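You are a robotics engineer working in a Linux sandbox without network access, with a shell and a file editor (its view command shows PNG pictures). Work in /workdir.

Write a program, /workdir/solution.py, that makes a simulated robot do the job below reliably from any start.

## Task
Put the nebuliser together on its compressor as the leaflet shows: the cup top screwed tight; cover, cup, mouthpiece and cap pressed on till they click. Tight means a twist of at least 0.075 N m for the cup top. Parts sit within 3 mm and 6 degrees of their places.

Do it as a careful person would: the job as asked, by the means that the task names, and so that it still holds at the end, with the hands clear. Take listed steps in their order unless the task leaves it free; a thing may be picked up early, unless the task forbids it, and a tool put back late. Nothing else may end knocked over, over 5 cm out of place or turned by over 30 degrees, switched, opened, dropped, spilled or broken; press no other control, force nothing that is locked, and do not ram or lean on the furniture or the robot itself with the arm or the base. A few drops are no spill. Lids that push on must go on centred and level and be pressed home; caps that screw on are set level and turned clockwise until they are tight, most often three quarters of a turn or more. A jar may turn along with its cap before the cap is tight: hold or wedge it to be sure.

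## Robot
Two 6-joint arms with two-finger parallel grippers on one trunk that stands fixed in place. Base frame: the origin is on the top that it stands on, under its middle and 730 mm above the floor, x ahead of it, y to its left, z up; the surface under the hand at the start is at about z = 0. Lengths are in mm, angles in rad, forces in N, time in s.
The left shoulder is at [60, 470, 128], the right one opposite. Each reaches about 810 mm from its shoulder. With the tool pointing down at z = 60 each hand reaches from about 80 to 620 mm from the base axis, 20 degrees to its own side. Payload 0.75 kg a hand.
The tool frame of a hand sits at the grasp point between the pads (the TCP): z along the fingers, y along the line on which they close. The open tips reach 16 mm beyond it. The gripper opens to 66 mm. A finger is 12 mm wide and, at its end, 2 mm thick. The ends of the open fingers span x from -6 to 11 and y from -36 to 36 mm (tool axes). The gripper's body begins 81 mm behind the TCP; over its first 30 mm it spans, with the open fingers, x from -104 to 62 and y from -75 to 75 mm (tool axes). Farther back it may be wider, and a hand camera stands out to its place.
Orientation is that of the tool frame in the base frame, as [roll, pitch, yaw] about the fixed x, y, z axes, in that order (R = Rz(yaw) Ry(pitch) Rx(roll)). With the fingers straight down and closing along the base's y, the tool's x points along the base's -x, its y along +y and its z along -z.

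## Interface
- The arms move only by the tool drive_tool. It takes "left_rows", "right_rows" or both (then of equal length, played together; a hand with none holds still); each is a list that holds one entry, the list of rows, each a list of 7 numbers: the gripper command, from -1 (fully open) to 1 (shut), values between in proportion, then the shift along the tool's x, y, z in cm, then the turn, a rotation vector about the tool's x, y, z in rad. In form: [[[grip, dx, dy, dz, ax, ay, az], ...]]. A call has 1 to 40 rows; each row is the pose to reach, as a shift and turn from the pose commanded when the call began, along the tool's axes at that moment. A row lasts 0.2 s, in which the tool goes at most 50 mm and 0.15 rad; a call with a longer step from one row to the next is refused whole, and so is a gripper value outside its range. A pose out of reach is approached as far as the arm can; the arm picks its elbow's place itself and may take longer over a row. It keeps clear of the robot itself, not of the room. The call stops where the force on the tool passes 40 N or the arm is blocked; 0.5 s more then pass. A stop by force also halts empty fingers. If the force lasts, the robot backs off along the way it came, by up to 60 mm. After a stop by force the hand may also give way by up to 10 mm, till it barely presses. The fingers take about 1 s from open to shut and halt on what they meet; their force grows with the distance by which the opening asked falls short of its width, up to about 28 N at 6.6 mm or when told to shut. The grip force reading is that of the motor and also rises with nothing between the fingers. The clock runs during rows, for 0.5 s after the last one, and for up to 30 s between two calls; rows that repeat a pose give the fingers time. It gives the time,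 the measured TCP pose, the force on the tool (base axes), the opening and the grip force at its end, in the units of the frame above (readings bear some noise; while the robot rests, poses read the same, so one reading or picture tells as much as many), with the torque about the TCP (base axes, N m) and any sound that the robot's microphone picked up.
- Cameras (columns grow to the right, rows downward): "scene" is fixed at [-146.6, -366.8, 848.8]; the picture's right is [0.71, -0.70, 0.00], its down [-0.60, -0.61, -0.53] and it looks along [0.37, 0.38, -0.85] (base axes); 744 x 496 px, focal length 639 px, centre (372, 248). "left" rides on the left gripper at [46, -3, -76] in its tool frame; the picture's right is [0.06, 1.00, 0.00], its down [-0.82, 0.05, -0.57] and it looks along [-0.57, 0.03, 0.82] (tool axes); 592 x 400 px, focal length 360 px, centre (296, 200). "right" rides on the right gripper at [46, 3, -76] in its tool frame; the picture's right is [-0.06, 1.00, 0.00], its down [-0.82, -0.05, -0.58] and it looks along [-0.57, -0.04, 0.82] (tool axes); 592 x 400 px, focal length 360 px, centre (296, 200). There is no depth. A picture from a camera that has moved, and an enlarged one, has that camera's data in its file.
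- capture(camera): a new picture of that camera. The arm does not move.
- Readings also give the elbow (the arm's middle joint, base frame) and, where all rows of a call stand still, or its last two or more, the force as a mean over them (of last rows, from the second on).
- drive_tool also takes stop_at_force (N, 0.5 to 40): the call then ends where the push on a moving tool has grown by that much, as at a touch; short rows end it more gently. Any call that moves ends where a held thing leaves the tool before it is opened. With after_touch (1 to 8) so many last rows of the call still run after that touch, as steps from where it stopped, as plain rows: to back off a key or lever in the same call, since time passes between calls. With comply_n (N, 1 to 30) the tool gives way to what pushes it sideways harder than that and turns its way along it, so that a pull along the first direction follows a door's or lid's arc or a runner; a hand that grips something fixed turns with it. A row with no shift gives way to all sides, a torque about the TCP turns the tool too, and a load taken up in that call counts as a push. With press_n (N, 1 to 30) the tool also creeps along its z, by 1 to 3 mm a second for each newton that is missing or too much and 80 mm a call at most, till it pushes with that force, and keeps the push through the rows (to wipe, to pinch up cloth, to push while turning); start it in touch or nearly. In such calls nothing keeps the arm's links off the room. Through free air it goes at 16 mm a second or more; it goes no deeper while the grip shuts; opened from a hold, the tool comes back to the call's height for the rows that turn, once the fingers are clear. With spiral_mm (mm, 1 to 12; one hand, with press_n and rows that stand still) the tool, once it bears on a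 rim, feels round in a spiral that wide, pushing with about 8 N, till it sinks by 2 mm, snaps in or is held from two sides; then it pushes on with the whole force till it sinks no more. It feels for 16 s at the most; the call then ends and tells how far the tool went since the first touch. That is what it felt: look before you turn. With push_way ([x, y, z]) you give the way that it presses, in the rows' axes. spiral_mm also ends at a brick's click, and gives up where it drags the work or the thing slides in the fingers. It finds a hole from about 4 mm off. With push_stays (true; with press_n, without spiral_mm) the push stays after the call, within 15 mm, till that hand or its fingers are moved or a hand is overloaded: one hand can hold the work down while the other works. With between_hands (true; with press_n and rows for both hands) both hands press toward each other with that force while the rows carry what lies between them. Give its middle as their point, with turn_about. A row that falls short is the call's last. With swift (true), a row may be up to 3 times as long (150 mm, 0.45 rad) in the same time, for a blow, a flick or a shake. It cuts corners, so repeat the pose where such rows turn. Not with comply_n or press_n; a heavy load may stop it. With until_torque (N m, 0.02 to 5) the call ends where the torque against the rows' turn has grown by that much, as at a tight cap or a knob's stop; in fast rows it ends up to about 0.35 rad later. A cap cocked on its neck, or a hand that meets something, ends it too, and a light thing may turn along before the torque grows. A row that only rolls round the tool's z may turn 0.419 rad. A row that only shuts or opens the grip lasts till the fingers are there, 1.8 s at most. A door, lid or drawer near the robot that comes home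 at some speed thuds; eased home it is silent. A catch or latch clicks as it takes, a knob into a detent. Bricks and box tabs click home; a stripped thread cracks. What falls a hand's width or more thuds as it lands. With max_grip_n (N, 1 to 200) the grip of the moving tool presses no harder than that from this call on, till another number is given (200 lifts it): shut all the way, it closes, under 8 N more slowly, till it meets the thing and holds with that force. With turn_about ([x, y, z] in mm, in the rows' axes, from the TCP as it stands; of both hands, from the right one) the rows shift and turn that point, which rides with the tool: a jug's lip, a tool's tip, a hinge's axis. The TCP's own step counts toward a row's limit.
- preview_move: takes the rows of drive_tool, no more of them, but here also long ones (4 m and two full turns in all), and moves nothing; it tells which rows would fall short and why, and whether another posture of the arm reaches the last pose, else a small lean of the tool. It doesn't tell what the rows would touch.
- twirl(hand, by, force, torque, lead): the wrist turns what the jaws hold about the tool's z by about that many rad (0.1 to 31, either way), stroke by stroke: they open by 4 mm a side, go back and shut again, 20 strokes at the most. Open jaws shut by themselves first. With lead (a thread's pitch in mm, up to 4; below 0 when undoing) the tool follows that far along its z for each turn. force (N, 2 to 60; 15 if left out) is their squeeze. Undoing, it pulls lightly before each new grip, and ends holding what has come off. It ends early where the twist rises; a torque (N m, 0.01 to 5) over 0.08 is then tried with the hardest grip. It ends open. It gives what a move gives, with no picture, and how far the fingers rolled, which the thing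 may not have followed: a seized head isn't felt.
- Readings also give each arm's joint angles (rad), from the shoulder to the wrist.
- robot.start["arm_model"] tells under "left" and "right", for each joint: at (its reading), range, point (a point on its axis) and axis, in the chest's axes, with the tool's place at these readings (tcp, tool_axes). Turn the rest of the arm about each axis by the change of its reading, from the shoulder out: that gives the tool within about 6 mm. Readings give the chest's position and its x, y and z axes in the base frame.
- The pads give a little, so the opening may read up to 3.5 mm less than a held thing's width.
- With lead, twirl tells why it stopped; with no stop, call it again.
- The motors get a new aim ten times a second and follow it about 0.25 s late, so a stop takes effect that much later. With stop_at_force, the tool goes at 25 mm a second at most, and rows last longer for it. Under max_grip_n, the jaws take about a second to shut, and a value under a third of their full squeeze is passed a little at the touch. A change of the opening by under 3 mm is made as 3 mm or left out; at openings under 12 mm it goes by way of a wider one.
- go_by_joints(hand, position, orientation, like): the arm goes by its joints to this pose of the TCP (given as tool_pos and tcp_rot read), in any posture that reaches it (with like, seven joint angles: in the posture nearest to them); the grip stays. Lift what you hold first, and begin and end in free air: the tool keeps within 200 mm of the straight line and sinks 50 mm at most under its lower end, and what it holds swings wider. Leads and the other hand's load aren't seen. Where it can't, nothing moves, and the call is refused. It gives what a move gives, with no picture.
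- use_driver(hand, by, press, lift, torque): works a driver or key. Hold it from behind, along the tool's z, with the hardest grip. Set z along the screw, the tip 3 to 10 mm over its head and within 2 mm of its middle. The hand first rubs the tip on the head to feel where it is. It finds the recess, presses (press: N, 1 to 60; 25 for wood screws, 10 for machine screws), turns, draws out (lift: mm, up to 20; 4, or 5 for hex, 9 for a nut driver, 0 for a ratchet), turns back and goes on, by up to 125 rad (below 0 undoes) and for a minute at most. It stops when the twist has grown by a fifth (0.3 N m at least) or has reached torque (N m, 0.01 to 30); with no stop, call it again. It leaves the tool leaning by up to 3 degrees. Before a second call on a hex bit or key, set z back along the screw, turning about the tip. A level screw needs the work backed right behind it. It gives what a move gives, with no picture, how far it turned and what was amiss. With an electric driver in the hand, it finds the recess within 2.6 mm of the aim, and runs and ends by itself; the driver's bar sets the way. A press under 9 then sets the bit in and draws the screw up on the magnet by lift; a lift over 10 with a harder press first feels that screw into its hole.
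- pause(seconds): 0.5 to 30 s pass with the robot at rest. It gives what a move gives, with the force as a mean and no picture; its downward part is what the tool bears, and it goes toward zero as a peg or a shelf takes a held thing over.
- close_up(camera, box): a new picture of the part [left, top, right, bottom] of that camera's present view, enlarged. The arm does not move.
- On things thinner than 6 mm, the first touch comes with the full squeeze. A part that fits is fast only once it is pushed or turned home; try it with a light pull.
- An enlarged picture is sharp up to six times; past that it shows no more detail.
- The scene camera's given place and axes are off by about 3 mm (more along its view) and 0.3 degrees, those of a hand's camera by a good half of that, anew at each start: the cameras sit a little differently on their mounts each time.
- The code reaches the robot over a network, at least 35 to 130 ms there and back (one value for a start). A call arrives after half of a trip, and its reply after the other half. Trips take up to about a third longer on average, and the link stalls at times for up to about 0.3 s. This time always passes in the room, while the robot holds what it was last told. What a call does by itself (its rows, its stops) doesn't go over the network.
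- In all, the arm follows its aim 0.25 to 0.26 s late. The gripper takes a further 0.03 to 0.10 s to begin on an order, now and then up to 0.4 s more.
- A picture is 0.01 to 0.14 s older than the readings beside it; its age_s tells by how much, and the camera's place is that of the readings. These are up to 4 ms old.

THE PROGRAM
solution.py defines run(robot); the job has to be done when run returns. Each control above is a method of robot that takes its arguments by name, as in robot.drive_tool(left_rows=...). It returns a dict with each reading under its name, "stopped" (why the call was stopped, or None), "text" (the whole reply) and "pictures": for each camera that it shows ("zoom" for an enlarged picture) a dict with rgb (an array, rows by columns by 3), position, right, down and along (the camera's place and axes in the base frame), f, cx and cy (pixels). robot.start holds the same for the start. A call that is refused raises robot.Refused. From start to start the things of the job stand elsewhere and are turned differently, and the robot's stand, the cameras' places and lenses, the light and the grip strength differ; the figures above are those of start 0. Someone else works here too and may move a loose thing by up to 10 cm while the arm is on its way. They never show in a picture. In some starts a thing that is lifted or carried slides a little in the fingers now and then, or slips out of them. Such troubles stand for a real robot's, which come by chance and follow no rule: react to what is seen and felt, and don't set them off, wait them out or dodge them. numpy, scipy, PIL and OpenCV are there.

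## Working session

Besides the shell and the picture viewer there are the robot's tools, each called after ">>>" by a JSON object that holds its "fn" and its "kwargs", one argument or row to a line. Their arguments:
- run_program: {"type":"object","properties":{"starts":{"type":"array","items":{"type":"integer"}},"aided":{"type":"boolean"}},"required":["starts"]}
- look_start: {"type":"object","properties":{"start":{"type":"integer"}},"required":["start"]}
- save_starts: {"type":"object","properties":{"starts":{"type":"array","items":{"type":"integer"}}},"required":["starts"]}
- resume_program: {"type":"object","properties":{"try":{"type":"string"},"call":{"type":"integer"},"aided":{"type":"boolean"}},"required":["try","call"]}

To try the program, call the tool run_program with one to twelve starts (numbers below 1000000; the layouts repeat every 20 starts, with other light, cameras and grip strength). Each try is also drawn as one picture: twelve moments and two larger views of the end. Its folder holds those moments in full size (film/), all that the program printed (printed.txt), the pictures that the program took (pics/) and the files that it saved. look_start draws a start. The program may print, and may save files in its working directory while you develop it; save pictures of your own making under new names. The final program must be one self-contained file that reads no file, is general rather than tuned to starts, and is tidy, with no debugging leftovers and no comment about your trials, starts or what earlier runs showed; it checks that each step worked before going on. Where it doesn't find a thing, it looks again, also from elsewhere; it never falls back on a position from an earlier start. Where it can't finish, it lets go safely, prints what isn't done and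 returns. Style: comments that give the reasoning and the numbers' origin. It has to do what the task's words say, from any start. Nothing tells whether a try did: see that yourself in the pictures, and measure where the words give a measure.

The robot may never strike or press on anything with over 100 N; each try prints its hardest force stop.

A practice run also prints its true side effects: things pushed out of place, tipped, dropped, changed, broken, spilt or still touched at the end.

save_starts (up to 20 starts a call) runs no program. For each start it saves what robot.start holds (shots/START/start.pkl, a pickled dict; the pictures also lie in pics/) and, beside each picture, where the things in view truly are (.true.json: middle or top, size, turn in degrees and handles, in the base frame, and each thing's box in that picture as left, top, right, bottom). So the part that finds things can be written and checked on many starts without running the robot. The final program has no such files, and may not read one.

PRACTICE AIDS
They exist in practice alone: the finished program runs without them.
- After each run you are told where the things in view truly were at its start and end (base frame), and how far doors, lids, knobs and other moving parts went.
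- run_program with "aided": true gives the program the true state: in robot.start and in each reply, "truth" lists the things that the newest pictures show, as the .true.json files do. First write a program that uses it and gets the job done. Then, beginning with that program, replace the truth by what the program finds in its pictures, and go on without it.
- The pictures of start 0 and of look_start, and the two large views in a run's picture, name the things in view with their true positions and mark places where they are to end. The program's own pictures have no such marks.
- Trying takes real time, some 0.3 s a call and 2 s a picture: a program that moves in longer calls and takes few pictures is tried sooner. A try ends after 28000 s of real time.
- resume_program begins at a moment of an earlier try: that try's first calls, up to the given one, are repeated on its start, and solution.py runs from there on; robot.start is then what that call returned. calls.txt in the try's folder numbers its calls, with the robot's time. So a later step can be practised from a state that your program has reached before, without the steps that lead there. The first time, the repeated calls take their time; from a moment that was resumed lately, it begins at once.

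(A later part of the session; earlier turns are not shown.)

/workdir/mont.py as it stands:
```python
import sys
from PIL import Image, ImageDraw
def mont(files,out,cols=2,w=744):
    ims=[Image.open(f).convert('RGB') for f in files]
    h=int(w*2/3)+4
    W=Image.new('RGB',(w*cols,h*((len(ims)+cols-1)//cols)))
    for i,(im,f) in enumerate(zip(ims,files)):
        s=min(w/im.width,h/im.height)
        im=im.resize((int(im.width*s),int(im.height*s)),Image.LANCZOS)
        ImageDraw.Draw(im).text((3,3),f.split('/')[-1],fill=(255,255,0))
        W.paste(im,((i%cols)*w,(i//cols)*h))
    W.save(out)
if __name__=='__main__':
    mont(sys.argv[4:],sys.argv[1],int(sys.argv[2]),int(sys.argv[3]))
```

>>> {"fn": "run_program", "kwargs": {
  "starts": [0,10,14,5],
  "aided": true
}}

```text
start 0: the program ran to its end; ended at 554 s after 431 calls; force stops 0; side effects: none; picture: runs/019_start0/film.png
truly, at the start (base frame, mm): nebuliser compressor middle [207.0, -10.0, 49.0], turned -5.0 degrees; air filter middle [243.0, 144.0, 15.0], turned -87.0 degrees; baffle middle [338.0, 235.0, 29.0], turned -87.0 degrees; filter cover middle [242.0, 228.0, 18.0], turned -87.0 degrees; nebuliser cup middle [340.0, 155.0, 32.0], turned -87.0 degrees; cup top middle [297.0, -217.0, 27.0], turned -110.0 degrees; mouthpiece middle [231.0, -282.0, 29.0], turned -110.0 degrees; valve cap middle [201.0, -174.0, 12.0], turned -105.0 degrees; nebuliser leaflet middle [518.0, -62.0, 133.0], turned -89.0 degrees; filter tray middle [292.0, 188.0, 7.0], turned -87.0 degrees; mouthpiece tray middle [238.0, -238.0, 7.0], turned -110.0 degrees
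truly, at the end (base frame, mm): nebuliser compressor middle [207.0, -10.0, 49.0], turned -6.0 degrees; baffle middle [247.0, -14.0, 134.0], turned -96.0 degrees; filter cover middle [163.0, -1.0, 94.0], turned -112.0 degrees; nebuliser cup middle [247.0, -14.0, 112.0], turned -97.0 degrees; cup top middle [247.0, -14.0, 151.0], turned 62.0 degrees; mouthpiece middle [244.0, -36.0, 181.0], turned -6.0 degrees; valve cap middle [246.0, -15.0, 204.0], turned -101.0 degrees; mouthpiece tray middle [241.0, -237.0, 7.0], turned -109.0 degrees; filter tray middle [292.0, 189.0, 7.0], turned -87.0 degrees; nebuliser leaflet middle [518.0, -62.0, 133.0], turned -89.0 degrees
 12.74] 0.38 [1.5 1.9 8.7]
[351]    step [0.08 0.22 9.72] 0.04 [-3.2 -9.2  2. ]
[352]    step [0.07 0.32 9.12] 0.04 [ 1.2  3.5 11.4]
[353]    step [0.16 0.42 7.12] 0.04 [-0.2  3.3 11.2]
[354]    step [0.14 0.62 6.72] 0.04 [-2.6 -4.6  7.5]
[355]    step [0.33 1.22 5.93] 0.12 [ 3.2  8.  16.3]
[356]    step [0.52 1.49 5.74] 0.17 [-1.8 -4.5 10.4]
[357]    step [0.52 1.49 5.74] 0.17 [ 2.6  5.9 18. ]
[358]    step [0.39 1.18 5.04] 0.27 [ 1.   4.4 15. ]
[358] lowered 5.04
[359]    press [-0.   -0.1  -0.39] [ 4.4 10.7 22.6]
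[360] end [0.15 0.56 4.53] False
[365] track 0.97 [-0.17 -0.5   0.88] 0.94
[366] inspect mouthpiece 0.71 [-0.25  0.4   3.84] [-0.63  0.14  0.2 ]
[378]    press [-0.2 -0.2  0. ] [ 4.1  7.4 19. ]
[379]    press [-0.5  -1.3  -0.62] [ 1.8  2.5 18.8]
[380]    press [-0.8  -2.2  -2.35] [ 3.9  5.8 23.9]
   !! 381 drive_tool ['heard: snap']
[381]    press [-0.89 -2.79 -3.98] [-1.3 -8.1 18.8]
[385] track 0.96 [ 0.14  0.11 -0.11] 0.83
[386] inspect mouthpiece 0.71 [-0.12  0.79 -0.85] [-0.01 -0.48  0.15]
DONE mouthpiece
[386] plan valve cap 64.21 67.53 12.0
[389] spot valve cap [ 205.33 -173.56    2.98] -0.1 0.95
[395] at grasp 0.99 [ 0.1  -0.2   0.14]
[397] gap 26.6
[402] track 0.92 [-0.24  0.57 -0.57] 0.26
[404] hold 0.99 [-0.37  0.44 -0.15] [0.07 0.18 0.  ] grip point [ 2.38 -0.39 14.1 ] 26.6
[406]    step [-1.11  0.58 14.23] 0.43 [0.9 5.6 6. ]
[407]    step [-0.66  0.74 13.23] 0.42 [1.1 4.  5.3]
[408]    step [-0.32  0.23 11.33] 0.26 [ 7.8 19.2  5.9]
[409]    step [-0.48 -0.02  8.34] 0.11 [ 8.2 20.6  6.1]
[410]    step [-0.39  0.23  7.35] 0.14 [ 7.1 17.4  6.4]
[411]    step [ 0.4  -0.32  4.95] 0.1 [ 6.7 16.5  5.2]
[412]    step [0.49 0.31 4.26] 0.24 [ 6.8 16.9  6.6]
[413]    step [-0.32 -0.58  1.75] 0.14 [3.8 9.4 0.5]
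[414]    step [0.79 0.09 1.37] 0.33 [ 7.1 15.9  8. ]
[415]    step [0.72 0.35 1.28] 0.57 [ 6.5 15.1  9.1]
[416]    step [0.6  0.26 1.28] 0.62 [3.6 6.9 3. ]
[416] lowered 1.28
[417]    press [-0.1 -0.1 -0. ] [ 6.2 14.5  9. ]
[418]    press [-0.7  -0.9  -0.11] [ 6.8 15.2 13.9]
[419]    press [-0.7  -1.   -0.11] [1.7 2.3 6.6]
[420]    press [-0.7  -1.1  -0.11] [ 3.6  8.8 12.3]
[421]    press [-0.71 -1.2  -0.32] [ 6.7 12.7 19.6]
[422]    press [-0.7  -1.6  -0.43] [ 5.3 12.9 17.7]
   !! 423 drive_tool ['heard: snap']
[423]    press [-0.6  -1.9  -1.03] [ 5.4 14.6 22.2]
[424] end [-0.08 -1.59  0.26] True
[429] track 0.76 [ 0.39 -0.21 -0.1 ] 0.16
[430] inspect valve cap 0.97 [-0.26 -0.37 -0.11] [ 1.27 -0.47 -0.48]
DONE valve cap
cpu 48 wall 499

start 10: the program ran to its end; ended at 309 s after 265 calls; force stops 1, the hardest at 50 N; side effects: neb baffle is still touched; picture: runs/019_start10/film.png
truly, at the start (base frame, mm): nebuliser compressor middle [369.0, -68.0, 49.0], turned -75.0 degrees; air filter middle [310.0, 165.0, 15.0], turned -80.0 degrees; baffle middle [393.0, 268.0, 29.0], turned -80.0 degrees; filter cover middle [299.0, 249.0, 18.0], turned -80.0 degrees; nebuliser cup middle [406.0, 189.0, 32.0], turned -80.0 degrees; cup top middle [389.0, -288.0, 27.0], turned -100.0 degrees; mouthpiece middle [335.0, -363.0, 29.0], turned -100.0 degrees; valve cap middle [288.0, -261.0, 12.0], turned -96.0 degrees; filter tray middle [354.0, 216.0, 7.0], turned -80.0 degrees; mouthpiece tray middle [335.0, -319.0, 7.0], turned -100.0 degrees; nebuliser leaflet middle [603.0, -153.0, 133.0], turned -93.0 degrees
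truly, at the end (base frame, mm): nebuliser compressor middle [369.0, -69.0, 49.0], turned -75.0 degrees; baffle middle [383.0, -104.0, 188.0], turned -78.0 degrees; filter cover middle [362.0, -24.0, 94.0], turned -96.0 degrees; nebuliser cup middle [379.0, -107.0, 112.0], turned -113.0 degrees; cup top middle [389.0, -288.0, 27.0], turned -100.0 degrees; mouthpiece middle [335.0, -363.0, 29.0], turned -100.0 degrees; valve cap middle [288.0, -261.0, 12.0], turned -96.0 degrees; nebuliser leaflet middle [603.0, -153.0, 133.0], turned -93.0 degrees; mouthpiece tray middle [335.0, -319.0, 7.0], turned -100.0 degrees; filter tray middle [354.0, 217.0, 7.0], turned -80.0 degrees
]    step [1.11 0.63 9.41] 0.4 [-1.   1.2  2.1]
[177]    step [1.08 0.65 9.42] 0.29 [-2.1  4.8  1.3]
[177] lowered 9.42
[178]    press [-0.29  3.09 -4.97] [ 2.2 -4.7  2.6]
[179]    press [-0.58  3.94 -6.2 ] [-2.   2.7  4. ]
[180]    press [-0.68  3.83 -6.21] [ 0.6 -0.2  7.4]
[181]    press [-0.64  3.76 -6.28] [  8.5 -15.8  15.5]
[182]    press [-0.85  3.85 -6.38] [ 5.9 -9.7 14.4]
[183]    press [-1.52  4.91 -6.79] [ 2.2 -4.6 14.9]
[184]    press [-1.81  5.33 -7.16] [  5.2 -13.1  19.2]
[185]    press [ -4.63  10.35 -17.88] [ 4.1 -7.8 20.8]
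   !! 186 drive_tool ['stopped in row 2 (left hand): the held thing left the tool; the commanded pose is now the measured one']
[186] end [-25.42 -16.45 -42.14] False
[192] track 0.99 [ 2.21 -2.14 -1.14] -1.32
[193] inspect cup 0.81 [0.9  0.55 0.48] [ 0.36 -0.67  3.82]
[202]    press [-0.01  0.21 -0.2 ] [ 1.3 -3.2  7.2]
[203]    press [0.32 1.96 0.3 ] [-0.6  1.4  8.3]
[204]    press [0.31 2.06 0.2 ] [  5.6 -11.9  17. ]
[205]    press [0.62 3.49 0.26] [ 10.9 -18.   20.6]
[206]    press [0.6  3.9  0.16] [  4.7 -10.7  21.2]
[207]    press [0.91 5.04 0.12] [  5.9 -11.1  24. ]
[208]    press [0.5  5.45 0.04] [ 2.4 -5.7 25.7]
[209]    press [ 0.4   6.38 -0.31] [ 1.7 -3.4 26.8]
[210]    press [ 0.31  6.49 -0.4 ] [  6.  -12.4  33.4]
   !! 211 drive_tool ['stopped in row 1 (left hand): the force on the tool passed its limit at 50 N (the readings are from after the stop); the commanded pose is now the measured one']
[214] track 0.98 [-0.2   0.06 -0.09] -1.42
[215] inspect cup 0.79 [1.39 0.38 0.42] [ 0.29 -0.74 -2.68]
TROUBLE the cup is on its seat but not fast
[217] track 0.97 [ 0.11 -0.05 -0.07] -1.49
[218] inspect cup 0.79 [ 0.03 -0.04  0.91] [-0.13  0.37  2.22]
[228]    press [-0.34  0.82 -0.19] [  5.6 -10.   10.9]
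[229]    press [-1.13  2.57 -0.59] [ 3.8 -6.1 14. ]
[230]    press [-1.24  2.88 -0.58] [ 10.3 -17.5  19.3]
   !! 231 drive_tool ['heard: snap']
[231]    press [-1.55  3.28 -0.86] [ 10.6 -18.5  23.3]
[235] track 0.97 [-0.14  0.15  0.07] -1.42
[236] inspect cup 0.8 [-0.03  0.02 -0.38] [-0.05  0.31  1.54]
DONE cup
[236] plan baffle -60.47 -60.81 40.0
[240] spot baffle [388.12 273.35   5.4 ] -1.8 0.98
[246] at grasp 0.86 [-0.51  0.86  0.39]
[252] gap 10.3
[258] track 0.0 [-1.3   1.27  0.43] -0.99
TROUBLE the compressor is no longer where it was
[262] track 0.0 [0. 0. 0.] -1.42
TROUBLE the compressor is no longer where it was
[265] track 0.0 [0. 0. 0.] -1.42
TROUBLE the compressor is no longer where it was
cpu 23 wall 240

start 14: the program ran to its end; ended at 509 s after 377 calls; force stops 1, the hardest at 40 N; side effects: none; picture: runs/019_start14/film.png
truly, at the start (base frame, mm): nebuliser compressor middle [304.0, -12.0, 49.0], turned 114.0 degrees; air filter middle [238.0, 166.0, 15.0], turned -88.0 degrees; baffle middle [336.0, 255.0, 29.0], turned -88.0 degrees; filter cover middle [240.0, 250.0, 18.0], turned -88.0 degrees; nebuliser cup middle [336.0, 175.0, 32.0], turned -88.0 degrees; cup top middle [346.0, -227.0, 27.0], turned -87.0 degrees; mouthpiece middle [310.0, -313.0, 29.0], turned -87.0 degrees; valve cap middle [241.0, -223.0, 12.0], turned -83.0 degrees; filter tray middle [289.0, 209.0, 7.0], turned -88.0 degrees; mouthpiece tray middle [300.0, -269.0, 7.0], turned -87.0 degrees; nebuliser leaflet middle [542.0, 20.0, 133.0], turned -95.0 degrees
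truly, at the end (base frame, mm): nebuliser compressor middle [303.0, -12.0, 49.0], turned 115.0 degrees; baffle middle [287.0, 23.0, 135.0], turned -117.0 degrees; filter cover middle [317.0, -55.0, 94.0], turned -101.0 degrees; nebuliser cup middle [286.0, 25.0, 112.0], turned -106.0 degrees; cup top middle [289.0, 12.0, 157.0], turned -157.0 degrees; mouthpiece middle [310.0, -313.0, 29.0], turned -87.0 degrees; valve cap middle [241.0, -223.0, 12.0], turned -83.0 degrees; mouthpiece tray middle [300.0, -269.0, 7.0], turned -87.0 degrees; filter tray middle [289.0, 209.0, 7.0], turned -88.0 degrees
.37 -0.68]
DONE baffle
[267] seek cup top [ 345.42 -224.33    3.51] 0.9
[267] seek mouthpiece [ 332.18 -309.23    2.87] 0.74
[267] seek valve cap [ 240.77 -221.94    3.41] 0.94
[267] plan cup top 40.71 65.6 12.0
[270] spot cup top [ 346.01 -223.52    2.91] -2.82 0.97
[275] at grasp 0.98 [0.24 0.27 0.94]
[283] gap 47.5
[288] track 0.84 [0.39 0.08 0.74] 0.74
[290] hold 0.92 [ 0.4  -0.49 -0.28] [-0.12  0.12  0.12] grip point [ 3.06 -0.32 13.14] 46.8
[292]    step [-0.52 -0.33 19.94] 0.12 [ 9.  22.2  4.2]
[293]    step [-0.3  -0.32 17.84] 0.12 [10.1 22.1  4.7]
[294]    step [-0.41 -0.12 15.94] 0.19 [ 8.8 21.1  4.3]
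[295]    step [ 0.74 -0.06 13.12] 0.43 [10.6 22.   4. ]
[296]    step [ 0.65 -0.02 12.82] 0.43 [ 9.  19.9  3.6]
[297]    step [ 0.59  0.4  13.73] 0.51 [ 8.9 21.5  4. ]
[298]    step [ 1.27 -0.37 11.34] 0.04 [ -9.  -16.7  -5.6]
[299]    step [-0.21 -0.53  8.94] 0.29 [1.7 5.2 5. ]
[300]    step [ 0.01 -0.4   6.55] 0.23 [3.1 6.5 6. ]
[301]    step [ 0.65 -0.17  3.64] 0.2 [0.2 0.5 0.6]
[302]    step [ 0.67 -0.09  3.54] 0.18 [-4.7 -8.2 -2. ]
[303]    step [ 0.64 -0.1   3.52] 0.2 [2.  5.4 8.2]
[304]    step [ 0.51 -0.15  3.51] 0.3 [ 5.  13.4 12.2]
[304] lowered 3.51
[304] end [ 0.51 -0.15  3.51] False
[310] track 0.91 [-0.54 -0.   -0.51] 0.23
[311] inspect cup top 0.95 [ 0.69 -0.9   3.73] [0.19 0.11 1.44]
[326] stroke 1.57 46.8 [-2.25 -1.75 19.33] [ -8.9 -19.7  -5.9]
   !! 335 drive_tool ['stopped in row 3 (right hand): the torque grew by the amount asked; the commanded pose is now the measured one']
[336] twist 0.01 [-0.53  0.04 -0.02]
[336] stroke 5.24 48.2 [-2.52 -3.42 10.93] [ 8.9 20.4 11.2]
[342] track 0.91 [-0.76  0.7  -0.48] -0.25
[343] inspect cup top 0.2 [-1.84 -0.92  1.24] [ 0.2   0.88 -1.62]
[345] track 0.92 [ 0.38 -0.52  0.14] -0.12
[346] inspect cup top 0.18 [ 0.98  1.53 -5.27] [ 0.23  1.28 -1.55]
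[348] track 0.9 [-0.88  0.97 -0.39] -0.51
[349] inspect cup top 0.21 [-1.53  0.32  4.67] [ 0.27 -2.74 -0.09]
TROUBLE the cup top is not to be seen on its seat
[351] seek cup top None None
[353] seek cup top None None
[355] seek cup top None None
[357] seek cup top None None
[359] seek cup top None None
[361] seek cup top None None
[363] seek cup top None None
TROUBLE the cup top is not to be seen
[365] seek cup top None None
[367] seek cup top None None
[369] seek cup top None None
[371] seek cup top None None
[373] seek cup top None None
[375] seek cup top None None
[377] seek cup top None None
TROUBLE the cup top is not to be seen
cpu 43 wall 407

start 5: the program ran to its end; ended at 53 s after 31 calls; force stops 0; side effects: none; picture: runs/019_start5/film.png
truly, at the start (base frame, mm): nebuliser compressor middle [182.0, -8.0, 49.0], turned 91.0 degrees; air filter middle [149.0, 166.0, 15.0], turned -96.0 degrees; baffle middle [257.0, 242.0, 29.0], turned -96.0 degrees; filter cover middle [161.0, 249.0, 18.0], turned -96.0 degrees; nebuliser cup middle [247.0, 162.0, 32.0], turned -96.0 degrees; cup top middle [204.0, -216.0, 27.0], turned -106.0 degrees; mouthpiece middle [142.0, -285.0, 29.0], turned -106.0 degrees; valve cap middle [106.0, -178.0, 12.0], turned -102.0 degrees; nebuliser leaflet middle [472.0, 6.0, 133.0], turned -93.0 degrees; filter tray middle [204.0, 203.0, 7.0], turned -96.0 degrees; mouthpiece tray middle [147.0, -241.0, 7.0], turned -106.0 degrees
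truly, at the end (base frame, mm): nebuliser compressor middle [182.0, -8.0, 49.0], turned 91.0 degrees; air filter middle [149.0, 166.0, 15.0], turned -96.0 degrees; baffle middle [257.0, 242.0, 29.0], turned -96.0 degrees; filter cover middle [161.0, 249.0, 18.0], turned -96.0 degrees; nebuliser cup middle [247.0, 162.0, 32.0], turned -96.0 degrees; cup top middle [204.0, -216.0, 27.0], turned -106.0 degrees; mouthpiece middle [142.0, -285.0, 29.0], turned -106.0 degrees; valve cap middle [106.0, -178.0, 12.0], turned -102.0 degrees; filter tray middle [204.0, 203.0, 7.0], turned -96.0 degrees; mouthpiece tray middle [147.0, -241.0, 7.0], turned -106.0 degrees; nebuliser leaflet middle [472.0, 6.0, 133.0], turned -93.0 degrees
[6] cal 0.89 0.64
[8] cal 0.88 1.06
[10] cal 0.86 1.26
[12] cal 0.87 1.42
[14] cal 0.82 1.57
[16] cal 0.87 1.52
[16] errors [ 0.    0.59 -0.4  -3.5  -0.98 -1.23  0.05 -0.13 -0.09] [ 0.12 -0.17  0.19] [197.55  -0.99   0.  ] 91.39
[21] cal 0.64 13.03
[23] cal 0.84 21.14
[25] cal 0.84 22.01
[27] cal 0.83 22.67
[29] cal 0.86 22.83
[31] cal 0.85 22.53
[31] errors [ 1.45 -0.29  0.46 -1.84 -0.72  5.24  0.4   0.07  0.06] [-0.1   0.3  -0.77] [175.49  -8.2    0.  ] 91.58
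Traceback (most recent call last):
  File "solution.py", line 1296, in run
    try: _run(_Spy(robot))
         ~~~~^^^^^^^^^^^^^
  File "solution.py", line 1234, in run
    hand.get_bearings()
    ~~~~~~~~~~~~~~~~~^^
  File "solution.py", line 900, in get_bearings
    raise Trouble("the views of the compressor do not agree")
<run_path>.Trouble: the views of the compressor do not agree
cpu 7 wall 35
```

```bash
cd /workdir && python3 dev/lag.py 019_start14 right 289 337; sed -n '/DONE filter cover/,/lowered/p' runs/019_start10/printed.txt | cut -c1-110;  python3 dev/lag.py 019_start10 left 165 186; cd runs/019_start5; python3 ../../mont.py ../../pics/m.png 3 520 o0019_comp.jpg o0021_comp.jpg ../019_start10/o0258_comp.jpg ../019_start10/o0192_comp.jpg ../019_start0/o0386_mouthpiece.jpg $(ls ../019_start0/o*mouthpiece.jpg | tail -3 | head -1)
```

```text
289 3 dc  -2.0  -8.2  41.5   1.1 -35.7  -4.6 | dq  -0.4  -1.9  30.3  -0.2 -26.6  -8.5 | lag  -3.2 -46.7  22.2   2.2 -19.3   2.0
291 2 dc   0.0  -8.5  31.1  -0.4 -29.5   7.7 | dq  -1.5 -11.1  36.2   1.1 -34.0   4.1 | lag  -1.6 -44.1  17.1   0.7 -14.7   5.7
292 1 dc   1.1  -0.0   6.7  -1.4  -7.0   3.3 | dq  -0.0   0.1   2.8  -0.4  -2.9   2.1 | lag  -0.5 -44.3  21.0  -0.2 -18.9   6.8
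293 1 dc   1.0   0.0   6.7  -1.0  -6.9   1.1 | dq   0.3   0.5   6.2  -0.1  -6.7   0.5 | lag   0.2 -44.7  21.5  -1.1 -19.0   7.5
294 1 dc   0.8   0.0   6.7  -0.9  -6.5   0.7 | dq  -0.6  -1.1   8.1   1.7  -7.0   1.2 | lag   1.6 -43.6  20.0  -3.7 -18.5   7.0
295 1 dc   1.5  -0.0   6.8  -2.6  -7.3  -0.4 | dq   4.4  -1.5  12.6  -7.0 -15.9   5.2 | lag  -1.4 -42.2  14.2   0.7  -9.9   1.4
296 1 dc  -2.4  -0.0   0.0   4.7   1.4  -5.2 | dq  -0.2  -0.4   1.7   0.2  -1.3  -1.2 | lag  -3.6 -41.7  12.5   5.2  -7.1  -2.6
297 1 dc  -2.3   0.0  -0.0   4.5   1.2  -4.1 | dq  -1.2  -3.5   3.0   4.1  -1.7  -1.1 | lag  -4.7 -38.3   9.4   5.7  -4.3  -5.6
298 1 dc  -0.7  33.1 -18.1  -0.1   8.9  -2.5 | dq  -0.6  12.8 -14.7   1.8  10.7  -8.1 | lag  -4.8 -17.9   6.0   3.7  -6.2  -0.1
299 1 dc  -0.1  -0.0  16.2  -1.9  -3.1   5.5 | dq  -2.1   1.1   5.5  -0.3  -1.5   2.0 | lag  -2.7 -19.0  16.7   2.2  -7.7   3.5
300 1 dc   1.1  -0.0   6.6  -1.4  -5.8   2.6 | dq  -0.3  -1.5  10.8   1.8 -11.3   0.6 | lag  -1.4 -17.4  12.5  -1.0  -2.2   5.5
301 1 dc   1.5  -0.0   6.6  -3.2  -5.8   2.2 | dq   1.6   1.3   7.4  -1.2  -8.7   1.1 | lag  -1.4 -18.8  11.7  -3.0   0.7   6.7
302 1 dc   0.4  -0.0   6.5  -2.1  -5.1   1.7 | dq   0.6  -0.1   0.6  -1.2  -0.4   0.8 | lag  -1.6 -18.6  17.6  -4.0  -4.0   7.5
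303 1 dc  -0.1  -0.0   6.6  -1.0  -5.3   0.9 | dq   1.4   0.2  -0.3  -3.8   0.4   9.1 | lag  -3.0 -18.8  24.4  -1.2  -9.7  -0.6
304 1 dc  -1.5  -0.0   6.6   2.8  -5.3  -8.2 | dq   0.8  -2.2   4.0  -2.4  -4.0  -7.4 | lag  -5.3 -16.6  27.0   4.1 -11.0  -1.4
305 1 dc   0.0 -10.3  -7.5  -2.9  -5.6   0.0 | dq  -0.3  -1.2   2.2   0.7  -3.2  -3.3 | lag  -5.0 -25.7  17.2   0.5 -13.4   1.9
306 3 dc   0.0  -0.0   0.0  -0.0  -0.0   0.0 | dq   3.6   2.0  -3.5  -0.2   9.5   1.4 | lag  -8.6 -27.8  20.7   0.7 -22.9   0.5
307 9 dc   8.6  36.0 -243.5  -0.5 214.4  -1.8 | dq   0.1  38.0 -249.7  -0.2 211.8  -1.3 | lag  -0.1 -29.7  27.0   0.4 -20.3  -0.0
308 3 dc   0.1  28.2 -67.9  -0.4  48.6  -0.2 | dq  -0.7  12.5 -43.0   2.4  35.4  -2.7 | lag   0.7 -14.0   2.1  -2.4  -7.1   2.5
309 5 dc  -7.2 -356.8 560.1   6.9 -364.0   0.2 | dq  -2.1 -329.6 548.7   0.2 -368.1   3.5 | lag  -4.4 -41.2  13.6   4.2  -3.0  -0.9
312 4 dc   1.2 119.6 -132.7   0.0 -62.8   0.0 | dq  -1.3  97.7 -127.1   2.6 -50.7  -1.2 | lag  -1.8 -19.3   8.0   1.6 -15.1   0.3
313 5 dc  -0.0  -8.2 134.4   0.0 -131.9  -0.0 | dq   0.1  -0.7 129.2   0.3 -140.5   3.0 | lag  -1.9 -26.8  13.2   1.3  -6.5  -2.6
314 20 dc   1.9 223.7 -392.7  -0.9 433.9 -1584.6 | dq   1.5 215.9 -387.9  -1.2 436.4 -1586.0 | lag  -1.5 -19.0   8.4   1.6  -9.1  -1.3
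315 16 dc  -0.9 205.4 -362.9   0.5 330.6 -1032.3 | dq  -0.8 211.3 -376.3   1.3 332.1 -1034.7 | lag  -1.6 -24.9  21.7   0.8 -10.5   1.2
316 4 dc  -0.0 -41.1  66.2   0.0 -42.4   0.0 | dq   0.0  -9.4  50.9  -0.5 -32.9   0.8 | lag  -1.6 -56.6  37.0   1.3 -20.0   0.4
317 3 dc  -1.3 -17.3  46.4   1.3 -27.7   0.5 | dq  -0.1 -19.9  47.3   0.1 -27.4  -1.4 | lag  -2.8 -53.9  36.1   2.5 -20.2   2.3
318 1 dc  -1.2  -2.8  12.4   1.2  -8.0   1.9 | dq  -0.1  -5.1  15.7   0.0 -10.6   0.1 | lag  -3.9 -51.7  32.8   3.6 -17.6   4.0
319 1 dc  -1.1   0.0   2.7   1.1  -1.7   1.7 | dq  -0.3  -5.3  15.4   3.5 -12.1   3.4 | lag  -4.7 -46.4  20.0   1.2  -7.1   2.3
320 1 dc  -0.5  -0.0 -11.1  -2.4   1.0  -1.3 | dq   0.0   1.1 -14.5  -0.1   7.6   0.8 | lag  -5.2 -47.5  23.4  -1.1 -13.7   0.2
321 1 dc  -0.5  -0.0   7.8  -2.3  -3.2  -2.1 | dq  -0.0  -1.1   9.4  -0.8  -7.8   0.0 | lag  -5.6 -46.4  21.8  -2.6  -9.1  -1.9
322 1 dc  -0.6   0.0   2.6  -1.5   1.1  -2.2 | dq  -0.8  -6.8  15.9  -1.0  -4.9  -0.8 | lag  -5.4 -39.6   8.5  -3.0  -3.1  -3.3
323 3 dc  -0.0   0.0  -0.0  -0.0   0.0   0.0 | dq  -0.4  -0.1   0.2   0.0  -0.2  -2.4 | lag  -5.0 -39.4   8.3  -3.0  -3.0  -0.9
324 3 dc   0.0   0.0  -0.0  -0.0   0.0  -0.0 | dq   1.3   1.5  -2.8   0.5   2.0  -3.7 | lag  -6.3 -41.0  11.1  -3.5  -5.0   2.8
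325 1 dc  -0.0   6.1   3.9   1.3  -0.0   0.0 | dq   0.3  -1.2   1.1  -0.3   1.4   0.3 | lag  -6.6 -33.7  13.9  -1.9  -6.5   2.5
326 19 dc   1.3  21.5 -39.4  -0.3  17.0 1521.3 | dq  -2.4  18.3 -62.5  -1.5  35.0 1521.2 | lag  -2.9 -30.4  37.0  -0.6 -24.4   2.6
327 3 dc   0.0  -0.0   0.0  -0.0  -0.0   0.0 | dq  -0.3  -2.8  14.7  -0.9 -13.7  -0.1 | lag  -2.6 -27.6  22.3   0.3 -10.7   2.7
328 20 dc   3.8  30.9 -81.4   1.5  56.4 -1519.8 | dq   1.8  41.0 -96.8  -0.3  67.1 -1517.6 | lag  -0.6 -37.6  37.6   2.0 -21.5   0.5
329 1 dc  -0.0  -0.0   0.0   0.0  -0.0  -0.0 | dq   0.0   0.0   0.0   0.0   0.0   0.0 | lag  -0.6 -37.6  37.6   2.0 -21.5   0.5
330 4 dc  -0.0 -40.3  64.7   0.0 -41.6   0.0 | dq   0.6 -18.7  60.1  -1.0 -39.5   1.4 | lag  -1.2 -59.2  42.3   3.0 -23.6  -0.9
331 3 dc  -1.2 -19.5  50.7   3.0 -30.8  -1.2 | dq   0.0 -23.2  61.1   0.2 -37.9  -1.0 | lag  -2.4 -55.5  31.9   5.8 -16.6  -1.1
332 3 dc  -0.0   0.0  -0.0  -0.0   0.0  -0.0 | dq  -5.2  -6.0   8.6   3.5  -4.7  -1.6 | lag   2.8 -49.5  23.3   2.4 -11.8   0.5
333 3 dc   0.0  -0.0   0.0   0.0  -0.0   0.0 | dq  -1.8  -1.8   2.3  -3.3  -2.0   1.7 | lag   4.7 -47.7  21.0   5.7  -9.8  -1.3
334 1 dc  -0.0   6.1   3.9   1.5  -0.0   0.0 | dq  -0.6  -1.4   2.6   1.7  -2.2  -0.3 | lag   5.3 -40.2  22.4   5.4  -7.7  -0.9
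335 25 dc  -3.6  38.3 -19.6  -7.1   9.5  65.4 | dq   1.7  -1.9   2.7  -1.6   1.8  64.5 | lag   0.0   0.0  -0.0   0.0   0.0  -0.0
336 4 dc   0.1  -0.4   0.7   0.0  -0.2  25.1 | dq   0.9   2.2  -3.6  -1.7   2.4  -6.4 | lag  -0.9  -2.5   4.2   1.7  -2.6  31.4
337 3 dc  -0.0  -0.0   0.0   0.0  -0.0  -0.0 | dq  -0.1  -0.1  -6.2  -0.0   6.3   1.8 | lag  -0.8  -2.4  10.4   1.7  -9.0  29.7
[[-490.6   11.4  -64.1 -179.1  -83.7   -0.0]
 [ 229.8   25.0 -140.4   82.6 -181.3    0.1]
 [   0.0 -541.7 -295.8   -5.4    0.7   -0.0]]   0.0 -23.9  -7.0   0.0  -1.5   0.0   0.0  13.6   5.0   0.0   0.0   0.0
DONE filter cover
[136] seek cup None None
[138] seek cup None None
[140] seek cup [399.71 197.69   3.68] 0.58
[140] plan cup -68.72 -60.8 36.0
[143] spot cup [401.45 195.14   5.55] -1.12 0.67
[148] at grasp 0.73 [ 0.44 -0.7  -0.3 ]
[152] gap 40.3
[157] track 1.0 [-1.94  1.4  -0.4 ] -0.39
[159] hold 0.86 [-0.19  0.4   0.1 ] [ 0.08 -0.04 -0.01] grip point [ 3.66  0.13 14.53] 40.3
[161]    step [ 0.07  0.28 22.57] 0.23 [ 11.5 -22.3   2.8]
[162]    step [ 0.01  0.09 22.37] 0.23 [ 12.9 -22.1   2.1]
[163]    step [ 0.01  0.09 22.37] 0.23 [ 11.9 -21.    3.1]
[163] lowered 22.37
165 3 dc  -0.9  25.0  -8.3   3.1   8.0  -2.0 | dq  -0.5   3.1 -12.4  -0.4  12.3  -0.6 | lag  -0.4  -7.1 -16.5   3.4  -1.4  -0.1
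166 3 dc   0.0  -1.2  43.3   0.0 -32.1  -0.0 | dq  -0.6   1.0  37.2   2.1 -33.2  -0.9 | lag   0.1  -9.2 -10.5   1.3  -0.3   0.9
168 2 dc   0.5  -0.0  18.3  -0.5 -23.4   3.8 | dq   0.2   3.3  -2.5  -0.1  -1.9   0.2 | lag   0.4 -12.6  10.3   1.0 -21.8   4.4
170 2 dc  -0.1  -0.0  30.8   0.5 -32.6   3.8 | dq   0.0  -0.3  43.5   4.5 -49.4   5.3 | lag   0.2 -12.3  -2.3  -3.1  -5.0   2.9
171 1 dc   0.6  -0.0   6.0  -4.6  -4.3  -0.7 | dq  -0.4   0.3   2.4  -6.5  -2.5  -0.8 | lag   1.2 -12.6   1.3  -1.1  -6.7   3.0
172 1 dc  -0.3  -0.0   6.0   3.0  -4.3  -1.5 | dq   0.7  -1.4   8.2  -1.8  -4.9   1.7 | lag   0.2 -11.2  -0.9   3.7  -6.1  -0.2
173 1 dc  -0.9  -0.0   7.0   4.7  -7.8  -3.1 | dq  -0.7   2.6  13.0   7.5 -11.6  -1.8 | lag   0.0 -13.8  -6.9   0.9  -2.2  -1.4
174 1 dc   0.6  -0.0   7.8  -3.5 -10.0  -0.1 | dq   0.7  -0.3   7.2  -3.5 -15.9   1.6 | lag  -0.1 -13.5  -6.3   0.9   3.6  -3.1
175 1 dc  -0.2   0.4   5.0   0.2  -3.0  -2.1 | dq   0.5   0.3   2.0  -3.0  -4.3   2.3 | lag  -0.8 -13.3  -3.4   4.1   5.0  -7.5
176 1 dc  -0.9   1.1   2.9   3.4   0.4  -4.6 | dq  -1.0  -0.2   1.9   3.4  -1.4 -14.0 | lag  -0.6 -12.0  -2.4   4.1   6.8   1.9
177 1 dc  -0.2   1.2   2.8   0.3   0.1   9.0 | dq   0.4  -0.3   0.6  -2.6  -0.5   9.0 | lag  -1.2 -10.4  -0.2   7.0   7.4   1.9
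178 1 dc  -0.0   7.4   5.6  -1.3  10.2  -0.0 | dq  -3.7   0.1  10.3   7.4   5.7  -5.3 | lag   2.5  -3.2  -4.9  -1.7  11.9   7.2
179 1 dc  -0.0   7.4   5.6  -1.6  10.0  -0.0 | dq   0.0   1.4  -0.9  -1.2   6.6  -0.5 | lag   2.5   2.8   1.6  -2.0  15.2   7.7
180 1 dc  -0.0   7.3   5.6  -1.5   9.9  -0.0 | dq   0.0   0.2  -0.3   0.8   0.2  -1.3 | lag   2.4  10.0   7.5  -4.4  24.9   9.0
181 1 dc  -0.0   7.3   5.6  -1.6   9.9  -0.0 | dq   0.8   2.4  -5.2  -3.5   5.7   3.2 | lag   1.6  14.9  18.3  -2.4  29.1   5.8
182 1 dc  -0.0   7.3   5.6  -1.4   9.8  -0.0 | dq  -0.3  -0.8   1.8   2.1  -1.0  -0.9 | lag   1.9  23.1  22.0  -6.0  39.9   6.7
183 1 dc  -0.0   7.3   5.6  -1.5   9.8  -0.0 | dq   0.7   0.6  -3.0  -2.7  11.1   9.9 | lag   1.1  29.8  30.6  -4.8  38.6  -3.2
184 1 dc  -0.0   7.3   5.5  -1.4   9.7  -0.0 | dq   0.2  -0.0   0.1  -0.5   3.0  -1.9 | lag   1.0  37.1  36.0  -5.7  45.4  -1.4
185 1 dc  -0.0   7.3   5.5  -1.4   9.7  -0.0 | dq   0.4   6.1  11.2  -1.4  21.7   0.4 | lag   0.6  38.3  30.3  -5.7  33.3  -1.7
186 8 dc  18.4  -5.2  -3.2   2.5 -13.6   3.0 | dq  19.0  33.2  27.2  -3.3  19.7   1.3 | lag   0.0  -0.0   0.0   0.0  -0.0  -0.0
[[-559.9  -11.9 -103.3 -137.0  -84.2    0.1]
 [-293.1   22.4  194.2  -73.6  151.4    0.0]
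 [  -0.0 -632.0 -395.9    4.1  -99.5    0.0]]   0.0 -23.4  -7.0   0.0  -1.5   0.0   0.0  13.3   5.0   0.0   0.0   0.0
```

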